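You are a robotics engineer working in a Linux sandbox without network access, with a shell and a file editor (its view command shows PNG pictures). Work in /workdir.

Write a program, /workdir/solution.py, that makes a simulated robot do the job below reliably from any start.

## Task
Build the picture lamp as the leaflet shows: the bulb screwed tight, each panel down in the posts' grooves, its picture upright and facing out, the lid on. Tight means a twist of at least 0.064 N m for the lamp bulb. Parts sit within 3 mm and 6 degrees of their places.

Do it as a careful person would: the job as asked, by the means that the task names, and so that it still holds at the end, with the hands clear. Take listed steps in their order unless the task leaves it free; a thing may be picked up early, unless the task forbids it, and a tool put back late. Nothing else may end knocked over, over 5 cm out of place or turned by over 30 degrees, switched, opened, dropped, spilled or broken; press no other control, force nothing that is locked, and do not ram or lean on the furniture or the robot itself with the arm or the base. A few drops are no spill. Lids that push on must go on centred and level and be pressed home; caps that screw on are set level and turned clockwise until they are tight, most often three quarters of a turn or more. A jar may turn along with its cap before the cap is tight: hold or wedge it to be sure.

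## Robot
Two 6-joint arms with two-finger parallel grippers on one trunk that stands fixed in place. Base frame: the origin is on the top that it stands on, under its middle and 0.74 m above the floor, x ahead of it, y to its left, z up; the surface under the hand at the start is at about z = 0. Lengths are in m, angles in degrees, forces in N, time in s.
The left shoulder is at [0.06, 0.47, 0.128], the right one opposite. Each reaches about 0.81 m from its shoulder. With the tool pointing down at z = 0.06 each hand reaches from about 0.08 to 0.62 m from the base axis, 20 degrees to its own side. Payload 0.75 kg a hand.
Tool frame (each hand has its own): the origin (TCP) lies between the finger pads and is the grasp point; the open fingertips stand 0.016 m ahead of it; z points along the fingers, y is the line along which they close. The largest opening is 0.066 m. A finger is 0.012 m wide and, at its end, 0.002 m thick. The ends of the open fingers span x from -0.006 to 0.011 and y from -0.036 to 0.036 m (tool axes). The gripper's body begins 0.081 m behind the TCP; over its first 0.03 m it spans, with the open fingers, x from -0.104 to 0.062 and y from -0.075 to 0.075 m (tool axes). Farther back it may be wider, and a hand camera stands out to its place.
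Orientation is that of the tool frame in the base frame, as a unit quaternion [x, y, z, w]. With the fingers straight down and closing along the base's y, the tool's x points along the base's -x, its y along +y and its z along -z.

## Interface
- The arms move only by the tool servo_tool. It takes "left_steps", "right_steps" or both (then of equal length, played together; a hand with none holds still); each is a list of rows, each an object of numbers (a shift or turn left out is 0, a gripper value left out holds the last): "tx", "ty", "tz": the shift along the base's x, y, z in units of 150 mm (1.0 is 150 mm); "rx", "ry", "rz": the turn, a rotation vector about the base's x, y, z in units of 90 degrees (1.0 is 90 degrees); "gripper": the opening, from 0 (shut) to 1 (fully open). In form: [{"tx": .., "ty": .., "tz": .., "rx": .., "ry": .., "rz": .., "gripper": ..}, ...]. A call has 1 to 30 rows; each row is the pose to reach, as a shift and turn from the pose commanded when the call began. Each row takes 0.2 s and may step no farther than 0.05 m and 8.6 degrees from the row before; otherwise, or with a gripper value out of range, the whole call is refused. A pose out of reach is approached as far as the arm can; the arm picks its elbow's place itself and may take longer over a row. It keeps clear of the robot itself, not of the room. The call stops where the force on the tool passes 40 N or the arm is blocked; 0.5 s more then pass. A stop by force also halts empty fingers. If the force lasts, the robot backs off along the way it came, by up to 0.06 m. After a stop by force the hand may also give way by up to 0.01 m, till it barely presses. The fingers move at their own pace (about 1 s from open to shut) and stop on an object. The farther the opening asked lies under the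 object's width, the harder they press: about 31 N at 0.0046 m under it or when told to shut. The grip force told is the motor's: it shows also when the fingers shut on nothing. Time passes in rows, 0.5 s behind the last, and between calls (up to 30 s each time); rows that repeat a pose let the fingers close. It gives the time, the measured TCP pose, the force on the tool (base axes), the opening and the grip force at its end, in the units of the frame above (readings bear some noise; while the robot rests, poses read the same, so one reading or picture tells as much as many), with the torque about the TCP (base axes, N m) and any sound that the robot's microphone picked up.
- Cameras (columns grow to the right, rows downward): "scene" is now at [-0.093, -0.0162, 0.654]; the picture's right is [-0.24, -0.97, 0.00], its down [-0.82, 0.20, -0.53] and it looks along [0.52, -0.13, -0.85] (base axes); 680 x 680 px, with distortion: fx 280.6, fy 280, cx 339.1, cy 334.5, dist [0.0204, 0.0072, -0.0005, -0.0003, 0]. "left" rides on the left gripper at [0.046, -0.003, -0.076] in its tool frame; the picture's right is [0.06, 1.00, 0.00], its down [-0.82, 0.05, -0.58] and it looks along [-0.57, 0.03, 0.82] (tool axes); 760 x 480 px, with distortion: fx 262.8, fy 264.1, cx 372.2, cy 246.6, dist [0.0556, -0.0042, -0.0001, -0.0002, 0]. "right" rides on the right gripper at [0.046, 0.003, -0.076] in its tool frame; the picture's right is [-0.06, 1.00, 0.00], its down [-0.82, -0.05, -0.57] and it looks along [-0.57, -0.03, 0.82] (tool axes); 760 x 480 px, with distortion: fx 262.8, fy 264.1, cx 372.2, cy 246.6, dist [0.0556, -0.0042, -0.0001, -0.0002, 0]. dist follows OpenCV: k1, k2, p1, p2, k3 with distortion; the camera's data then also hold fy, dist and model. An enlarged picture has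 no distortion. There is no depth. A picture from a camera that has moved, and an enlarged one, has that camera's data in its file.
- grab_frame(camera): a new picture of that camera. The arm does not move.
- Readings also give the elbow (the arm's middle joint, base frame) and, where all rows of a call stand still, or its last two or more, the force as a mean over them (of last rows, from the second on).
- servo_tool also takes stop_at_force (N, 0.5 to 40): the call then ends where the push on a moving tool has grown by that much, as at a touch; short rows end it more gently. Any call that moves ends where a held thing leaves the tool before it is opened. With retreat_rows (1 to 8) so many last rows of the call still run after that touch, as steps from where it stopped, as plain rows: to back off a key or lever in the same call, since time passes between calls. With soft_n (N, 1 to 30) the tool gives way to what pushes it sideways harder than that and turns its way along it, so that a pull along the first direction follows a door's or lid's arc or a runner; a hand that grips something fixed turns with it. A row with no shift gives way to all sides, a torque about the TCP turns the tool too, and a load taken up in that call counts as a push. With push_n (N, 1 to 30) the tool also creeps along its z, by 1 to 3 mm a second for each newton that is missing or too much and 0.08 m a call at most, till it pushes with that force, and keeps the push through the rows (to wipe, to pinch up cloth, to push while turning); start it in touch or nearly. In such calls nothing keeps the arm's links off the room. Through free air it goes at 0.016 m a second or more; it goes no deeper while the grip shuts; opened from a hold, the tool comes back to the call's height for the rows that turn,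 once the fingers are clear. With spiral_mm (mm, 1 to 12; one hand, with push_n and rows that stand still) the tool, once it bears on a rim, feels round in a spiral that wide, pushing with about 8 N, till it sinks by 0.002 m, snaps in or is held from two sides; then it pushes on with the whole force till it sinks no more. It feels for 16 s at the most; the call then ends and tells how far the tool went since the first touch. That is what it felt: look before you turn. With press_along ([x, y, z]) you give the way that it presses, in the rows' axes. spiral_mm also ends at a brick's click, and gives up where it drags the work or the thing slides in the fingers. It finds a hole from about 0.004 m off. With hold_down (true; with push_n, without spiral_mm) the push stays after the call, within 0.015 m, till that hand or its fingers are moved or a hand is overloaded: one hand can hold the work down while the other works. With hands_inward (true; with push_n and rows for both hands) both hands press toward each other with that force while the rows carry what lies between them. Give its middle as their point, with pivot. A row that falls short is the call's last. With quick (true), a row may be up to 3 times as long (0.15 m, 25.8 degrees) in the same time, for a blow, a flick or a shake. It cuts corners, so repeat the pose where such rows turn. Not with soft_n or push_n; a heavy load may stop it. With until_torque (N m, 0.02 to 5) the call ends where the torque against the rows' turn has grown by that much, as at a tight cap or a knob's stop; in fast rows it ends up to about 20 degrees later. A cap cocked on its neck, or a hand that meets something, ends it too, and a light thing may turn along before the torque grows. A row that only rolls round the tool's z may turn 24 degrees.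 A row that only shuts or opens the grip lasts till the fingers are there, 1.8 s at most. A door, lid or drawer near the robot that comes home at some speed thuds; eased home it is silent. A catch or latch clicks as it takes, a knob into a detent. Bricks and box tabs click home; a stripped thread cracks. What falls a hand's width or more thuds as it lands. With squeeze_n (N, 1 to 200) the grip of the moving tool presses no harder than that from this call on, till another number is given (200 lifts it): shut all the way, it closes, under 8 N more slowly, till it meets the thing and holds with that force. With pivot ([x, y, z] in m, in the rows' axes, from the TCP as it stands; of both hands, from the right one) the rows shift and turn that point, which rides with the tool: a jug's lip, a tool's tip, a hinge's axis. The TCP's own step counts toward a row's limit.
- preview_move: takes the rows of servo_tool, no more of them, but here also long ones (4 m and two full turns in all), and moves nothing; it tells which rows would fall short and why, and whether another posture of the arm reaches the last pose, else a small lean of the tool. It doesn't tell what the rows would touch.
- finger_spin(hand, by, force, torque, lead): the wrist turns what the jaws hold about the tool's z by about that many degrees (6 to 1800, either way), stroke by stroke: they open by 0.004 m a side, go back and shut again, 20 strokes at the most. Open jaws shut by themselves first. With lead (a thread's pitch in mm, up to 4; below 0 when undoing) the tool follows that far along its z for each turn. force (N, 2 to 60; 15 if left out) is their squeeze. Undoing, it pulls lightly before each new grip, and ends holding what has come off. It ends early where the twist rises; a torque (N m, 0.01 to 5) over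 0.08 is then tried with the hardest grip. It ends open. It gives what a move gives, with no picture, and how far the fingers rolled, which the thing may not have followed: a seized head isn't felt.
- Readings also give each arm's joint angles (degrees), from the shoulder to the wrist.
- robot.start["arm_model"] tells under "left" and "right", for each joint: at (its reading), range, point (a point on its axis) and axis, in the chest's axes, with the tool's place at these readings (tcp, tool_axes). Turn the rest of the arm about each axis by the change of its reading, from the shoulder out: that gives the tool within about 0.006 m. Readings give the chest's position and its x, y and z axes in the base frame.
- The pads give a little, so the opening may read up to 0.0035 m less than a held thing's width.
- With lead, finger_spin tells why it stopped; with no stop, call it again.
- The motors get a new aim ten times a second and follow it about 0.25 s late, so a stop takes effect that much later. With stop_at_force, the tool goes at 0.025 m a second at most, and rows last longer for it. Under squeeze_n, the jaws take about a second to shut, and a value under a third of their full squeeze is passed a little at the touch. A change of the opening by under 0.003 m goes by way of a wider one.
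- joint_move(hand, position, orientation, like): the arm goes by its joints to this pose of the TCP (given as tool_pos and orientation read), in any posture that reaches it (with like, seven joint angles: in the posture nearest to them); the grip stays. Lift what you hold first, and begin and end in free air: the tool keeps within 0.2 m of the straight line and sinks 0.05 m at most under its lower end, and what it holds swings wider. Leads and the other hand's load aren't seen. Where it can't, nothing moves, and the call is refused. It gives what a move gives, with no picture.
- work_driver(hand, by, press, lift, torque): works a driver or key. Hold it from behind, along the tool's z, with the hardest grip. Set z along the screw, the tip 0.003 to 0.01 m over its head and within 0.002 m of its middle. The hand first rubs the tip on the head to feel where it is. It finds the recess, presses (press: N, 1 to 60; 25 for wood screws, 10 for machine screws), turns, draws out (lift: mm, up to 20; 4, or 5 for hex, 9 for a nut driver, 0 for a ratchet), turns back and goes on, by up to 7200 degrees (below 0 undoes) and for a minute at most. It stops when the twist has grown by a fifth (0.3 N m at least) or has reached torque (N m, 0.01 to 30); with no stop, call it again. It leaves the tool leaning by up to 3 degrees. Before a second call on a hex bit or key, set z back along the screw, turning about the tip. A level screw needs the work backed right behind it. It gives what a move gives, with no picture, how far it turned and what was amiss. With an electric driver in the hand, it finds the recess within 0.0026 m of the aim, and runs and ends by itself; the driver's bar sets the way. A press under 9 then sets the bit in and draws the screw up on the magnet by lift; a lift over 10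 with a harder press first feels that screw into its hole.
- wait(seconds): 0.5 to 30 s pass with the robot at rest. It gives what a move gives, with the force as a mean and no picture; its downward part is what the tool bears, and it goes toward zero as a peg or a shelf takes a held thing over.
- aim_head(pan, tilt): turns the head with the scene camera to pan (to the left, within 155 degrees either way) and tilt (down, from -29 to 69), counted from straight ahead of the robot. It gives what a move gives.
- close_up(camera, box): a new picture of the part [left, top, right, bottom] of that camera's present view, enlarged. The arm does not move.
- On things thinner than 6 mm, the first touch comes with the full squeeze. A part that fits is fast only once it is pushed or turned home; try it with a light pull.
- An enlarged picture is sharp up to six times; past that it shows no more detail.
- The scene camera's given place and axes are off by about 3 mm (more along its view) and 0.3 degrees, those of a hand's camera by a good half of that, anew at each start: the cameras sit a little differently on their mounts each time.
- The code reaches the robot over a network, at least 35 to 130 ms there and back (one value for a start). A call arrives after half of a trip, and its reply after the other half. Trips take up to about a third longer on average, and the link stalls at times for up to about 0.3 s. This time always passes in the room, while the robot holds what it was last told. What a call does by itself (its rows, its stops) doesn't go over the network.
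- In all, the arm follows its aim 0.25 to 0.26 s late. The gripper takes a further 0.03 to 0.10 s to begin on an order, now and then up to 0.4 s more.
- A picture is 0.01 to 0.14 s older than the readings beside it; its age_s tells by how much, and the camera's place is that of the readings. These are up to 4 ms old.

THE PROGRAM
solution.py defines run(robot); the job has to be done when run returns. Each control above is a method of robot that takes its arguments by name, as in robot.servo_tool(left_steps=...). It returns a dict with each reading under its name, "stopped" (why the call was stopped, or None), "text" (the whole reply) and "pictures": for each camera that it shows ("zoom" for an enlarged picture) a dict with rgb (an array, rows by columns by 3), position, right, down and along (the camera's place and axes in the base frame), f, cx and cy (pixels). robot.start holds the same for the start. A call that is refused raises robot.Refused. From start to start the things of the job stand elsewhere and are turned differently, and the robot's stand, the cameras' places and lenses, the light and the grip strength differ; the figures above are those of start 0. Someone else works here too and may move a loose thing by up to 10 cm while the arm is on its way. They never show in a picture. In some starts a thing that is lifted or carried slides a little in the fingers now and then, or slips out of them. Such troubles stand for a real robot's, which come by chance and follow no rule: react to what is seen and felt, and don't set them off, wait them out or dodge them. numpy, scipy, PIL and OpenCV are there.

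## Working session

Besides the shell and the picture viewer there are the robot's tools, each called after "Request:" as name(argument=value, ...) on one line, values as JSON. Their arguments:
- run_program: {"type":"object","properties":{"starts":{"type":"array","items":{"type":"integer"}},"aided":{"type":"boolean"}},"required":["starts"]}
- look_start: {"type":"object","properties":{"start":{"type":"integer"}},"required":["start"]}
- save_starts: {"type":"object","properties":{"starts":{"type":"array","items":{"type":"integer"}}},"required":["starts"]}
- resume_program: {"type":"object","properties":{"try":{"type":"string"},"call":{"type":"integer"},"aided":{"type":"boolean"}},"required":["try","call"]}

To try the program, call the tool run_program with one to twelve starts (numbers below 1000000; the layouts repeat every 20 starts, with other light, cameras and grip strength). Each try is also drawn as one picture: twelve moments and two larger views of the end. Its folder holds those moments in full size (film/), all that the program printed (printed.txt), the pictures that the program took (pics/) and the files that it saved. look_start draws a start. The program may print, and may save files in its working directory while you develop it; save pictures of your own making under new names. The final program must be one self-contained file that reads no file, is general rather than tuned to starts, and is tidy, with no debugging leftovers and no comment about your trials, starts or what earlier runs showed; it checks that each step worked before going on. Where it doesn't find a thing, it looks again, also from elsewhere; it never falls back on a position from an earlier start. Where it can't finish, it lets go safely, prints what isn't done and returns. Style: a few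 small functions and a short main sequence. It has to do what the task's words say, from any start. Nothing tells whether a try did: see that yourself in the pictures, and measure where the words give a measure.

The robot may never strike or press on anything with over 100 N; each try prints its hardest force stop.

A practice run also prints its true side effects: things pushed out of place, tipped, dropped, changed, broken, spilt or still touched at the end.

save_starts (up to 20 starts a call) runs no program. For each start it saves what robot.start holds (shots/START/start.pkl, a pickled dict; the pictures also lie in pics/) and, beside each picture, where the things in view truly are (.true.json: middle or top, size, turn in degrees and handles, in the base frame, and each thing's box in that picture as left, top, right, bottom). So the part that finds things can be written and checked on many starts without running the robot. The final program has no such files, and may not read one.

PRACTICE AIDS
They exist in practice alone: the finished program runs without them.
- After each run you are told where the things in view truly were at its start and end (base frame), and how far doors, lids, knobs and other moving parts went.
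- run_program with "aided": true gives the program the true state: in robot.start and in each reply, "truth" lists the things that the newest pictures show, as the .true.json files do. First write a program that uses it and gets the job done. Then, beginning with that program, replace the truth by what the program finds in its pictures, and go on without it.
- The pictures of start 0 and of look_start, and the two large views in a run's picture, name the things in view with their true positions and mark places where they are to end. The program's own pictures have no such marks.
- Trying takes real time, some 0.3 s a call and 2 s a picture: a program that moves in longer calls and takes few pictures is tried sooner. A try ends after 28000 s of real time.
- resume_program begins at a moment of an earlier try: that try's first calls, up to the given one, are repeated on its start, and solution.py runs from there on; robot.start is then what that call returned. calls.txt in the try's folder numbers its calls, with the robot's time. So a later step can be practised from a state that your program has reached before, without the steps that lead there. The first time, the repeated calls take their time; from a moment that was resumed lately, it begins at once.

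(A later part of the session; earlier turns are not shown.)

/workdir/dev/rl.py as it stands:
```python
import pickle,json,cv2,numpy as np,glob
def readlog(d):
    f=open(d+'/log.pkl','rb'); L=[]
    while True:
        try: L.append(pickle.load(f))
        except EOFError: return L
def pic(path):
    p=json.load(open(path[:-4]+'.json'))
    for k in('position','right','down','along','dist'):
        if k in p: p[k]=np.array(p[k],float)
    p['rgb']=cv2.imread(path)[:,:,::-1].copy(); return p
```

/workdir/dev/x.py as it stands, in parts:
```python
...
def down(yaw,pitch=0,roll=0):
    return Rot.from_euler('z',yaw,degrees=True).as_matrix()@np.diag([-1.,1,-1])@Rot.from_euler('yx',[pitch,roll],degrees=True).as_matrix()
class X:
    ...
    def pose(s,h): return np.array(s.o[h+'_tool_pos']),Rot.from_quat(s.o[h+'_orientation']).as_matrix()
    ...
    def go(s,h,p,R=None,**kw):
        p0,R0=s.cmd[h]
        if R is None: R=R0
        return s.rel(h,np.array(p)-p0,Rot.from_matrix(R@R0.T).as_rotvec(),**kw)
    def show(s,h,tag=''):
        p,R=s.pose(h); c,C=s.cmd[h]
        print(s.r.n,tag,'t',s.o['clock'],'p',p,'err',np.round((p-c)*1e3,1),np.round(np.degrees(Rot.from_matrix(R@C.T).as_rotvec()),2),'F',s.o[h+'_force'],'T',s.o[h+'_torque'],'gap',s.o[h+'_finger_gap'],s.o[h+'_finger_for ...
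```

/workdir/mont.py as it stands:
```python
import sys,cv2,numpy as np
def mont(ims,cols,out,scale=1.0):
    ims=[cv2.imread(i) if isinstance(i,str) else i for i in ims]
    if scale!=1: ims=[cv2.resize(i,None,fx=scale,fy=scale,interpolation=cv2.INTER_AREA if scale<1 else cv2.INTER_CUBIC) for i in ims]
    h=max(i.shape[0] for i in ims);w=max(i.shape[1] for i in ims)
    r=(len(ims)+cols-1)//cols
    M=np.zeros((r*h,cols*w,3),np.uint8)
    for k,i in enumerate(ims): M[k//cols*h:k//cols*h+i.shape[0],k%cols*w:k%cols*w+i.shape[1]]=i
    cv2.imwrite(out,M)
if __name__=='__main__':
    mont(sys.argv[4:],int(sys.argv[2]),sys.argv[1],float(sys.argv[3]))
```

View /workdir/v/a.png

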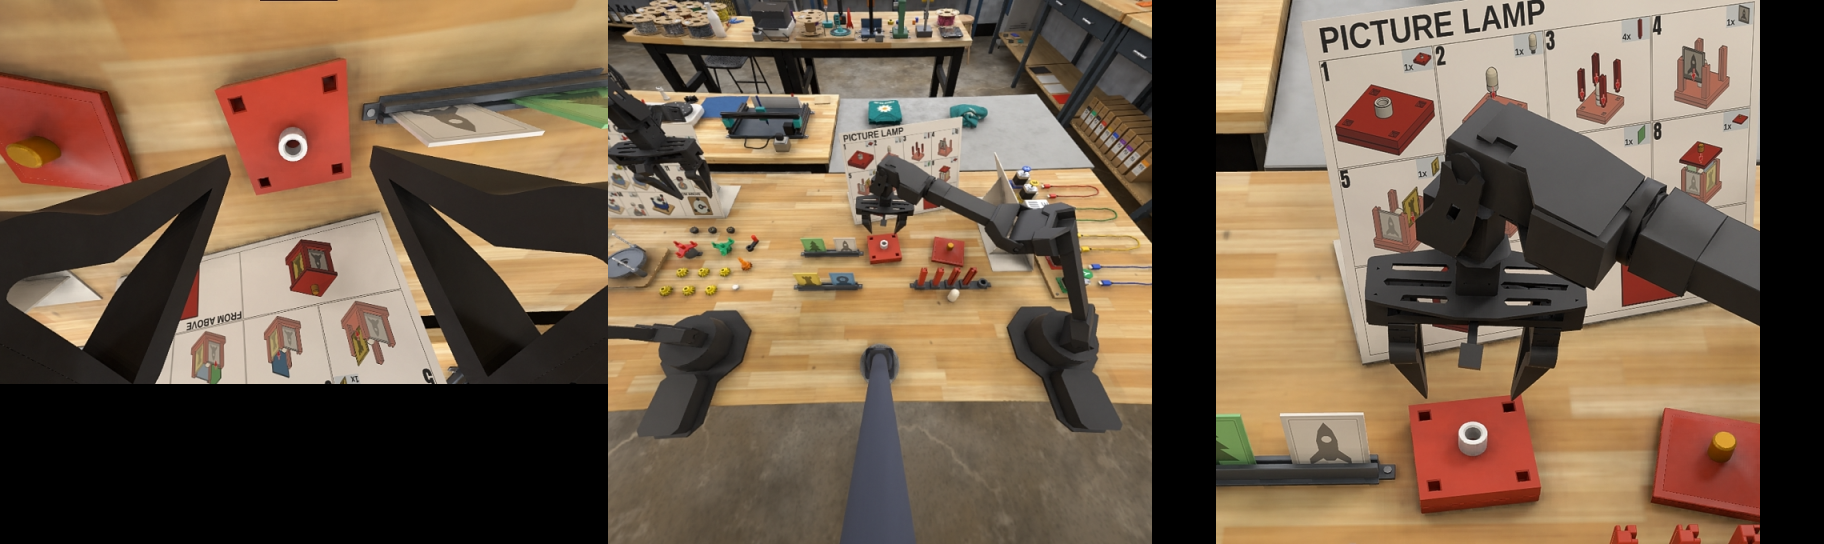

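```bash
cd /workdir; cat > t.py <<'E'
import sys; sys.path.insert(0,'dev')
from rl import *; from kin import *
import matplotlib
E
python3 t.py; cat > t.py <<'E'
import sys; sys.path.insert(0,'dev')
from rl import *; from kin import *
np.set_printoptions(precision=2,suppress=True,linewidth=200)
L=readlog('runs/004_start1'); h='right'
k=Kin(L[0][3]['arm_model'][h],np.array([0,0,.128]))
o=L[0][3]; c=np.array(o[h+'_tool_pos']); C=Rot.from_quat(o[h+'_orientation']).as_matrix()
D=[];T=[]
for i,n,kw,o,dt in L:
    if n=='servo_tool' and h+'_steps' in kw:
        r=kw[h+'_steps'][-1]; c=c+.15*np.array([r['tx'],r['ty'],r['tz']]); C=rv(np.pi/2*np.array([r['rx'],r['ry'],r['rz']]))@C
        q=np.radians(o[h+'_joint angles'])[J6]; qc=k.ik(c,C,q); J=k.fk(q,True)[2]
        t=J.T@np.r_[o[h+'_force'],o[h+'_torque']]
        D.append(np.degrees(q-qc));T.append(t)
        if i<45: print(i,np.degrees(qc)[[0,1,2,4]],np.degrees(q-qc),t)
E
python3 t.py
```

```text
4 [56.3  41.4  41.71 96.92] [-0.1  -1.2   2.09 -0.04 -0.62 -0.16] [-0.15  2.63  4.94 -0.02  3.72 -0.02]
8 [56.16 41.71 41.15 97.17] [ 0.14 -1.01  1.85 -0.04 -0.57  0.08] [ 0.17  2.58  5.07  0.1   3.91 -0.04]
9 [56.03 42.02 40.57 97.43] [ 0.17 -1.02  2.03 -0.04 -0.63  0.21] [0.1  2.1  4.76 0.09 3.89 0.01]
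10 [55.9  42.34 39.99 97.7 ] [ 0.2  -0.84  1.71 -0.04 -0.6   0.24] [0.82 2.84 5.06 0.35 3.83 0.01]
11 [55.77 42.67 39.39 97.97] [ 0.23 -0.87  1.81 -0.04 -0.67  0.27] [0.23 3.07 5.08 0.12 3.76 0.01]
12 [55.64 43.01 38.77 98.25] [ 0.26 -0.91  1.83 -0.04 -0.75  0.3 ] [0.29 2.66 4.96 0.16 3.89 0.03]
13 [55.51 43.35 38.14 98.54] [ 0.19 -0.95  1.86 -0.04 -0.74  0.33] [-0.05  2.55  4.82  0.08  3.86  0.02]
14 [55.38 43.7  37.49 98.84] [ 0.22 -0.6   1.41 -0.04 -0.54  0.26] [-0.14  2.13  4.02 -0.    3.26  0.01]
16 [55.51 43.35 38.14 98.54] [ 0.09 -0.35  0.86 -0.04 -0.24  0.13] [ 0.01 -1.63 -1.71  0.03 -0.92  0.01]
17 [55.64 43.01 38.77 98.25] [-0.04 -0.01  0.63 -0.04 -0.05 -0.  ] [-0.24 -2.14 -3.05 -0.03 -2.06  0.05]
18 [55.77 42.67 39.39 97.97] [-0.07  0.23  1.71 -0.04 -0.97 -0.03] [-0.19 -1.94 -3.93 -0.06 -3.13 -0.03]
19 [55.9  42.34 39.99 97.7 ] [-0.1   0.46  1.71 -0.04 -1.   -0.06] [-0.32 -1.95 -4.23 -0.11 -3.45 -0.06]
20 [56.03 42.02 40.57 97.43] [-0.13  0.78  1.23 -0.04 -0.73 -0.09] [-0.03 -1.54 -3.81 -0.02 -3.23 -0.01]
21 [56.16 41.71 41.15 97.17] [-0.16  0.99  1.75 -0.04 -0.97 -0.12] [-0.35 -1.59 -4.87 -0.11 -4.33 -0.02]
22 [56.3  41.4  41.71 96.92] [-0.1   1.2   1.39 -0.04 -0.82 -0.06] [-0.31 -1.49 -4.74 -0.12 -4.24 -0.01]
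23 [56.43 41.1  42.26 96.68] [-0.13  1.2   1.24 -0.04 -0.78 -0.19] [-0.45 -1.53 -4.78 -0.15 -4.21 -0.06]
24 [56.56 40.8  42.79 96.44] [-0.06  1.    1.71 -0.04 -1.04 -0.12] [ 0.39 -1.84 -5.07  0.12 -4.29 -0.07]
25 [56.69 40.51 43.32 96.2 ] [-0.09  0.99  1.68 -0.04 -1.   -0.15] [-0.35 -1.43 -4.77 -0.07 -4.16 -0.04]
27 [56.78 40.95 42.52 96.56] [ 0.02  0.65  2.48 -0.04 -1.36 -0.04] [-0.35  2.3   1.78 -0.11  0.46 -0.02]
28 [56.87 41.41 41.69 96.93] [-0.07  0.19  2.31 -0.04 -1.43 -0.13] [-0.48  2.12  2.72 -0.17  1.55 -0.03]
29 [56.96 41.88 40.84 97.31] [-0.06 -0.28  2.66 -0.04 -1.51 -0.12] [-0.68  2.68  3.61 -0.24  2.23 -0.  ]
30 [57.04 42.36 39.97 97.71] [-0.14 -0.76  2.73 -0.04 -1.51 -0.1 ] [-0.12  2.86  4.06 -0.02  2.64 -0.01]
31 [57.13 42.85 39.06 98.12] [-0.13 -1.15  2.64 -0.04 -1.52 -0.09] [-0.26  2.57  4.71 -0.1   3.6  -0.03]
32 [57.21 43.36 38.13 98.54] [-0.11 -1.46  2.87 -0.04 -1.54 -0.07] [-0.11  2.66  4.98 -0.    3.89 -0.03]
33 [57.3  43.88 37.16 98.99] [-0.1  -1.38  2.74 -0.04 -1.59 -0.06] [ 0.32  2.78  4.91  0.17  3.83 -0.07]
35 [57.21 43.36 38.13 98.54] [-0.01 -0.86  1.87 -0.04 -1.14  0.03] [-0.43 -2.24 -2.41 -0.17 -1.3  -0.04]
36 [57.13 42.85 39.06 98.12] [ 0.07 -0.45  1.64 -0.04 -1.02  0.11] [ 0.15 -2.15 -3.04  0.09 -2.    0.02]
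37 [57.04 42.36 39.97 97.71] [ 0.16  0.04  1.83 -0.04 -1.01  0.2 ] [ 0.46 -2.39 -4.06  0.19 -2.97 -0.03]
38 [56.96 41.88 40.84 97.31] [ 0.24  0.42  1.66 -0.04 -1.01  0.28] [-0.41 -2.03 -4.42 -0.11 -3.58  0.02]
39 [56.87 41.41 41.69 96.93] [ 0.23  0.89  1.71 -0.04 -1.03  0.27] [-0.11 -1.92 -4.63 -0.02 -3.81  0.02]
40 [56.78 40.95 42.52 96.56] [ 0.32  1.15  1.38 -0.04 -0.86  0.36] [ 0.16 -1.96 -4.97  0.12 -4.13  0.02]
41 [56.69 40.51 43.32 96.2 ] [ 0.21  0.99  1.88 -0.04 -1.1   0.35] [ 0.43 -2.15 -5.29  0.16 -4.29 -0.02]
42 [56.61 40.08 44.1  95.85] [ 0.19  1.02  1.7  -0.04 -0.95  0.23] [-0.14 -1.92 -4.82 -0.02 -3.87  0.03]
43 [56.52 39.65 44.87 95.51] [ 0.28  1.05  1.53 -0.04 -0.91  0.32] [ 0.17 -1.64 -4.87  0.11 -4.07  0.04]
44 [56.43 39.23 45.61 95.18] [ 0.17  1.07  1.69 -0.04 -0.98  0.31] [ 0.35 -2.   -5.06  0.13 -4.01  0.02]Traceback (most recent call last):
  File "/workdir/t.py", line 3, in <module>
    import matplotlib
ModuleNotFoundError: No module named 'matplotlib'
```

```bash
cd /workdir; cat >> dev/x.py <<'E'
def proj(c,P):
    d=np.atleast_2d(P)-c['position']; z=d@c['along']
    return np.c_[c['cx']+c['f']*(d@c['right'])/z,c['cy']+c['f']*(d@c['down'])/z]
def handcam(x,h):
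    s=x.r.start; p0=np.array(s[h+'_tool_pos']); R0=Rot.from_quat(s[h+'_orientation']).as_matrix(); p,R=x.pose(h)
    c=dict(s['pictures'][h]); A=R@R0.T
    for k in('right','down','along'): c[k]=A@c[k]
    c['position']=p+A@(c['position']-p0); return c
def zoom(x,h,ctr,half,m=15):
    c=handcam(x,h) if h!='scene' else x.r.start['pictures']['scene']
    P=np.array(ctr)+np.array([[a,b,d] for a in(-1,1) for b in(-1,1) for d in(-1,1)])*half
    u=proj(c,P); H,W=c['rgb'].shape[:2]
    lo=np.maximum(u.min(0)-m,0); hi=np.minimum(u.max(0)+m,[W,H])
    try: return x.r.close_up(camera=h,box=[int(v) for v in (*lo,*hi)])
    except x.r.Refused as e: print('refused',e)
def truth(o,name): return [t for t in o['truth'] if name in t['name']]
E
cat > solution.py <<'E'
import sys; sys.path.insert(0,'/workdir/dev')
from x import *; from kin import *
def run(robot):
    x=X(robot); r=x.r
    B=np.array(truth(robot.start,'lamp base')[0]['centre'])
    park={'left':[.3,.42,.3],'right':[.28,-.42,.3]}
    for h in park:
        x.o=r.joint_move(hand=h,position=park[h],orientation=[0,1,0,0]); x.cmd[h]=(np.array(park[h]),down(0)); x.show(h,'jm')
    print(x.o['text'])
    zoom(x,'scene',B,[.07,.07,.022],3)
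    rng=np.random.default_rng(0)
    for h in park:
        k=Kin(robot.start['arm_model'][h],np.array([0,0,.128]))
        sg=1 if h=='left' else -1
        x.go(h,[.2,sg*.02,.2],down(0)); x.go(h,[.17,sg*.02,.15],down(-sg*90))
        if h=='left':
          q=k.ik(*x.cmd[h],k.at)
          for j in range(6):
            for sgn,n in((1,12),(-1,18),(1,6)):
                for i in range(n):
                    q[j]+=np.radians(sgn*[.1,.25,.2,.2,.2,.2][j]); x.go(h,*k.fk(q))
                    if (sgn,i) in((1,11),(-1,8),(-1,17)): zoom(x,h,B,[.06,.06,.022],25)
        for i in range(18):
            for t in range(200):
                p=np.array([rng.uniform(.17,.32),sg*rng.uniform(-.06,.2),rng.uniform(.14,.24)])
                R=down(-sg*70+rng.uniform(-130,130),rng.uniform(-25,25)*(i%2),rng.uniform(-25,25)*(i%2))
                q=k.ik(p,R,k.at)
                d=R.T@(B-p)-[.046,0,-.076]; z=d@[-.57,0,.82]
                if np.linalg.norm(k.fk(q)[0]-p)<1e-4 and q[2]>.7 and abs(q[5])<2.8 and abs(q[4])<2.1 and -.65<d@[-.82,0,-.57]/z<-.3 and abs(d[1]/z)<.7: break
            q0=k.ik(*x.cmd[h],np.radians(x.o[h+'_joint angles'])[J6])
            x.go(h,*k.fk((q+q0)/2)); x.go(h,p,R,hold=2); x.show(h)
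            zoom(x,h,B,[.06,.06,.022],25)
        x.go(h,[.2,sg*.05,.22],down(-sg*60)); x.go(h,park[h],down(0))
E
```

```text
(no output)
```

Request:
run_program(starts=[10], aided=true)

```text
start 10: the program ran to its end; ended at 332 s after 353 calls; force stops 0; side effects: none; picture: runs/005_start10/film.png
truly, at the start (base frame, m): lamp base middle [0.136, -0.011, 0.022], turned 81.0 degrees; corner post middle [0.24, -0.132, 0.053], turned 90.0 degrees; corner post middle [0.24, -0.179, 0.053], turned 90.0 degrees; corner post middle [0.24, -0.226, 0.053], turned 0.0 degrees; corner post middle [0.24, -0.273, 0.053], turned -90.0 degrees; white picture panel middle [0.371, 0.11, 0.044], turned -90.0 degrees; yellow picture panel middle [0.241, 0.215, 0.044], turned -90.0 degrees; blue picture panel middle [0.241, 0.11, 0.044], turned -90.0 degrees; green picture panel middle [0.371, 0.215, 0.044], turned -90.0 degrees; lamp lid middle [0.346, -0.111, 0.021], turned -98.0 degrees; lamp bulb middle [0.324, -0.311, 0.033], turned 71.0 degrees; leaflet middle [0.638, -0.064, 0.133], turned -81.0 degrees; wiring chart middle [0.47, -0.446, 0.098], turned 0.0 degrees
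truly, at the end (base frame, m): lamp base middle [0.136, -0.011, 0.022], turned 81.0 degrees; corner post middle [0.24, -0.132, 0.053], turned 90.0 degrees; corner post middle [0.24, -0.179, 0.053], turned 90.0 degrees; corner post middle [0.24, -0.226, 0.053], turned 0.0 degrees; corner post middle [0.24, -0.273, 0.053], turned -90.0 degrees; white picture panel middle [0.371, 0.11, 0.044], turned -90.0 degrees; yellow picture panel middle [0.241, 0.215, 0.044], turned -90.0 degrees; blue picture panel middle [0.241, 0.11, 0.044], turned -90.0 degrees; green picture panel middle [0.371, 0.215, 0.044], turned -90.0 degrees; lamp lid middle [0.346, -0.111, 0.021], turned -98.0 degrees; lamp bulb middle [0.324, -0.311, 0.033], turned 71.0 degrees; sun gear middle [0.32, 0.445, 0.028], turned -90.0 degrees; wiring chart middle [0.47, -0.446, 0.098], turned 0.0 degrees; shaft cap middle [0.24, 0.455, 0.006], turned 0.0 degrees; planet gear middle [0.298, 0.509, 0.009], turned -68.0 degrees; gearbox crank middle [0.41, 0.45, 0.016], turned -20.0 degrees
[-0.77  0.3   0.03] F [-3.6, -12.3, -4.1] T [0.21, 0.02, 0.03] gap 0.066 0.0 q [72.4, 17.8, 0.0, 74.4, 0.1, 88.7, 3.1]
314  t 283.2 p [ 0.1842 -0.0096  0.1436] err [-1.1 -1.4 -6.3] [-1.15 -0.18 -0.41] F [-7.2, -14.5, -3.5] T [0.16, -0.21, -0.11] gap 0.066 0.0 q [66.7, 36.5, 0.0, 55.4, 20.4, 103.9, -106.5]
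317  t 288.5 p [ 0.1829 -0.0998  0.2153] err [  1.2   2.6 -14.3] [-1.88  0.61  0.12] F [3.8, 12.0, 3.3] T [-0.21, 0.01, 0.02] gap 0.066 0.1 q [71.6, 7.3, 0.0, 83.2, 0.0, 91.5, 36.2]
320  t 291.6 p [ 0.292  -0.0552  0.1606] err [-5.1 -4.5 -6.8] [-1.19  0.49 -0.07] F [-7.3, -9.9, -2.5] T [-0.21, 0.09, 0.01] gap 0.066 0.1 q [55.8, 21.4, 0.0, 74.2, 11.9, 81.7, -23.9]
323  t 294.1 p [ 0.2005 -0.0313  0.1487] err [ 0.8  0.  -7.9] [-0.57  0.08 -0.08] F [2.6, 4.3, 2.0] T [0.17, 0.0, -0.01] gap 0.066 0.0 q [72.2, 21.4, 0.0, 75.6, 0.0, 83.6, -17.0]
326  t 298.1 p [ 0.203  -0.063   0.1519] err [  0.6   1.4 -15.9] [-2.06  0.72 -0.25] F [4.2, 10.4, -0.3] T [0.11, -0.18, -0.1] gap 0.066 0.1 q [60.3, 16.0, 0.0, 86.4, 23.1, 81.0, -114.3]
329  t 303.8 p [ 0.1861 -0.0888  0.1449] err [ -0.2  -2.2 -13.5] [-1.72  0.67  0.09] F [-0.1, -2.9, -4.8] T [0.27, 0.02, 0.0] gap 0.066 0.1 q [71.7, 11.0, 0.0, 91.9, 0.1, 79.0, 54.7]
332  t 309.1 p [0.2167 0.0145 0.197 ] err [ 0.  -0.9 -7.3] [-1.07  0.2  -0.17] F [-6.4, -16.1, -7.0] T [0.17, -0.15, -0.06] gap 0.066 0.0 q [68.1, 32.7, 0.0, 48.7, 10.3, 98.7, -80.2]
335  t 312.8 p [ 0.186  -0.0189  0.1411] err [  2.1   1.2 -18.6] [-2.54  0.83 -0.21] F [4.7, 14.1, 1.7] T [-0.12, 0.09, 0.0] gap 0.066 0.0 q [74.3, 24.7, 0.0, 72.0, 0.2, 85.9, -7.3]
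338  t 316.1 p [ 0.2269 -0.0464  0.1764] err [-1.1 -0.3 -6.2] [-0.73  0.25  0.41] F [-6.7, -14.3, -4.9] T [0.16, -0.17, 0.0] gap 0.066 0.1 q [65.4, 28.4, 0.0, 60.3, 7.3, 102.9, 41.0]
341  t 318.7 p [ 0.1893 -0.0687  0.1703] err [  0.8   1.4 -16.3] [-2.16  0.95 -0.29] F [4.3, 12.0, 2.5] T [-0.2, 0.13, -0.05] gap 0.066 0.0 q [72.0, 14.3, 0.0, 82.2, 0.3, 85.9, 17.9]
344  t 321.2 p [ 0.1809 -0.0987  0.2084] err [  1.1   1.8 -13. ] [-2.14  0.51  0.55] F [3.7, 9.8, 3.5] T [-0.23, -0.02, 0.04] gap 0.066 0.0 q [68.7, 2.4, 0.0, 91.4, 6.6, 81.0, 33.2]
347  t 323.8 p [ 0.1838 -0.0203  0.1726] err [ 2.4 -2.6 -7. ] [-0.77  0.46  0.  ] F [-3.1, -13.7, -5.9] T [0.19, 0.01, 0.01] gap 0.066 0.0 q [74.5, 22.5, 0.0, 69.4, 0.3, 89.0, 36.0]
350  t 326.9 p [ 0.269  -0.1556  0.1571] err [ -0.4  -0.3 -11.5] [-1.47  1.28  0.17] F [6.9, 8.4, 1.5] T [-0.18, 0.1, 0.08] gap 0.066 0.1 q [47.1, 1.2, 0.0, 104.3, 18.8, 70.1, -16.8]
```

```bash
cd /workdir; head -24 runs/005_start10/printed.txt | cut -c1-200 | grep -v "^left_\|^right_\|^chest"; cat >> dev/rl.py <<'E'
def plot(series,out,cols=3,w=520,h=300):
    # series: list of (title,[(x,y),...])
    ims=[]; C=[(200,0,0),(0,0,220),(0,150,0),(160,0,160),(0,140,200),(80,80,80)]
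    for t,S in series:
        im=np.full((h,w,3),255,np.uint8); X=np.concatenate([np.ravel(s[0]) for s in S]); Y=np.concatenate([np.ravel(s[1]) for s in S])
        x0,x1,y0,y1=X.min(),X.max()+1e-9,Y.min(),Y.max()+1e-9
        f=lambda x,y:np.c_[50+(np.array(x)-x0)/(x1-x0)*(w-60),h-25-(np.array(y)-y0)/(y1-y0)*(h-50)].astype(np.int32)
        for v in np.linspace(y0,y1,5):
            a=f([x0,x1],[v,v]); cv2.line(im,a[0],a[1],(220,220,220)); cv2.putText(im,'%.2f'%v,(0,a[0][1]+4),0,.4,0)
        for v in np.linspace(x0,x1,5):
            a=f([v,v],[y0,y1]); cv2.line(im,a[0],a[1],(220,220,220)); cv2.putText(im,'%.2f'%v,(a[0][0]-35,h-8),0,.4,0)
        for i,s in enumerate(S):
            a=f(s[0],s[1])
            if len(s)<3: cv2.polylines(im,[a],False,C[i%6],1,cv2.LINE_AA)
            for p in a: cv2.circle(im,p,2,C[i%6],-1)
        cv2.putText(im,t,(60,15),0,.5,0); ims.append(im)
    import sys; sys.path.insert(0,'/workdir'); from mont import mont; mont(ims,cols,out)
E
cat > t.py <<'E'
import sys; sys.path.insert(0,'dev')
from rl import *; from kin import *
np.set_printoptions(precision=2,suppress=True,linewidth=200)
L=readlog('runs/005_start10'); h='left'
k=Kin(L[0][3]['arm_model'][h],np.array([0,0,.128]))
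c=np.array([.3,.42,.3]); C=np.diag([-1.,1,-1])
Q=[];QC=[];T=[]
for i,n,kw,o,dt in L:
    if n=='servo_tool' and h+'_steps' in kw:
        r=kw[h+'_steps'][-1]; c=c+.15*np.array([r['tx'],r['ty'],r['tz']]); C=rv(np.pi/2*np.array([r['rx'],r['ry'],r['rz']]))@C
        q=np.radians(o[h+'_joint angles'])[J6]; qc=k.ik(c,C,q); q=k.ik(np.array(o[h+'_tool_pos']),Rot.from_quat(o[h+'_orientation']).as_matrix(),q); J=k.fk(q,True)[2]
        t=J.T@np.r_[o[h+'_force'],o[h+'_torque']]
        Q.append(np.degrees(q));QC.append(np.degrees(qc));T.append(t)
Q,QC,T=map(np.array,(Q,QC,T)); S=[]
for j in range(6):
    s=slice(1+36*j,2+36*(j+1)); S.append((f'q{j} vs cmd',[(QC[s,j],Q[s,j])]))
for j in range(6):
    S.append((f'lag{j} (blue), tau (red)',[(np.arange(len(Q)),Q[:,j]-QC[:,j]),(np.arange(len(Q)),T[:,j]/3)]))
plot(S,'v/a.png')
print(sum(l[4] for l in L))
E
python3 t.py
```

```text
1 jm t 2.2 p [0.3031 0.4183 0.2953] err [ 3.1 -1.7 -4.7] [0.23 1.15 0.  ] F [8.4, -2.8, 7.4] T [0.03, 0.21, 0.01] gap 0.0661 0.1 q [12.0, -18.8, 0.0, 96.5, 0.0, 103.4, 12.0]
2 jm t 3.7 p [ 0.2843 -0.4174  0.2956] err [ 4.3  2.6 -4.4] [-0.11  0.92  0.23] F [7.6, 3.1, 4.8] T [0.09, -0.22, -0.01] gap 0.066 0.1 q [13.1, -22.3, 0.0, 99.3, 0.1, 103.9, 12.9]
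clock: 3.7
head pan, tilt: [-4.4, 64.7]
241  t 186.4 p [0.22   0.0496 0.2152] err [ -1.6  -2.3 -21.4] [ 2.82  1.01 -0.44] F [-1.1, 1.7, -6.1] T [-0.28, -0.01, -0.01] gap 0.0661 0.0 q [69.2, 20.7, 0.0, 64.1, 0.0, 98.2, 14.9]
244  t 188.9 p [0.1728 0.0355 0.1322] err [  1.3   0.6 -15.7] [ 2.13  0.6  -0.06] F [3.6, -11.8, 1.0] T [0.26, 0.02, -0.03] gap 0.0661 0.1 q [75.9, 11.1, 0.0, 95.1, -1.2, 60.9, 47.0]
240.1005346775055
```

View /workdir/v/a.png

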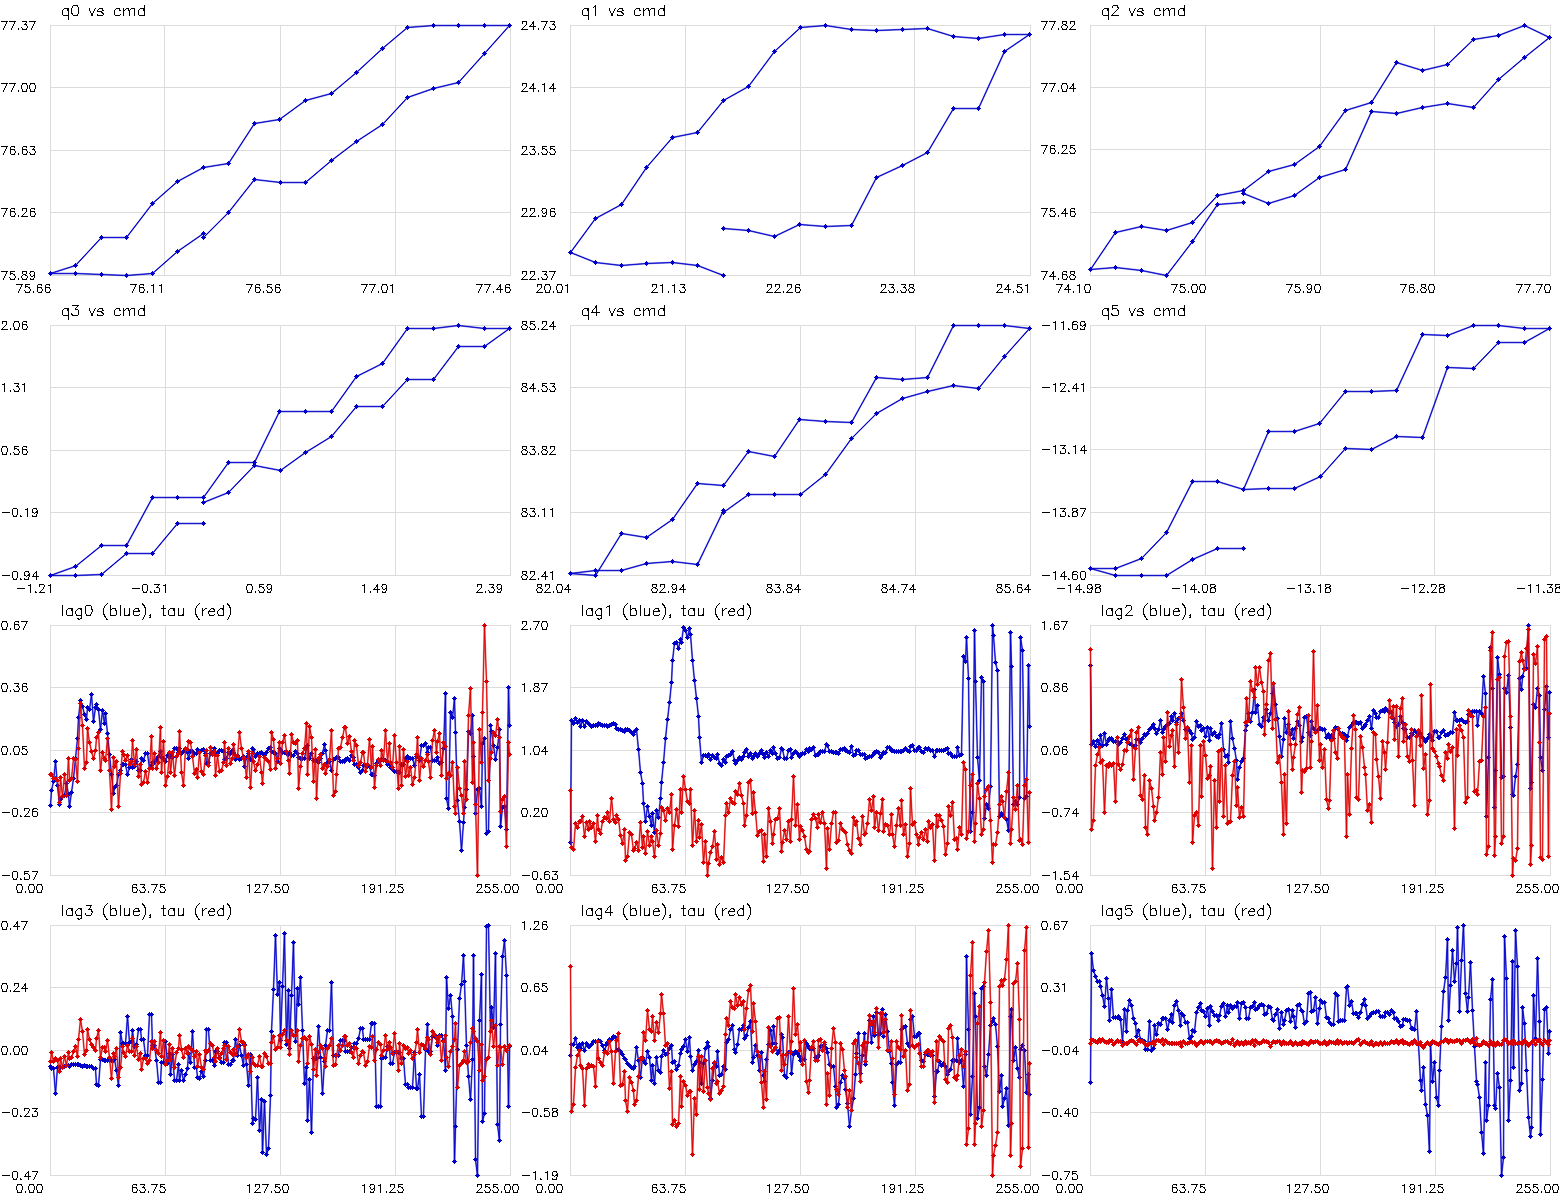

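```bash
cd /workdir; P=runs/005_start10/pics; ls $P/*zoom.png | wc -l; F=($(ls $P/*zoom.png)); cat ${F[1]%.png}.json; python3 -c "
import cv2,sys
print([cv2.imread(f).shape[:2] for f in sys.argv[1:]])" ${F[0]} ${F[1]} ${F[20]} ${F[23]} ${F[40]} ${F[45]};  python3 mont.py v/a.png 3 .85 ${F[0]} ${F[1]} ${F[20]} ${F[23]} ${F[40]} ${F[45]}; python3 -c "
import sys; sys.path.insert(0,'dev')
from rl import *
print([(k,o['text'][:5]) for i,n,k,o,dt in readlog('runs/005_start10') if n=='close_up'][:2])"
```

```text
55
{"position": [0.1582, 0.0623, 0.2162], "right": [0.999, 0.0441, -0.0028], "down": [0.0383, -0.8325, 0.5526], "along": [0.0221, -0.5522, -0.8334], "f": 568.7, "cx": 463.5, "cy": 377.1, "age_s": 0.033}[(680, 680), (479, 760), (479, 760), (479, 760), (479, 760), (479, 760)]
[({'camera': 'scene', 'box': [294, 320, 374, 401]}, '8.37 '), ({'camera': 'left', 'box': [203, 67, 461, 294]}, '2.16 ')]
```

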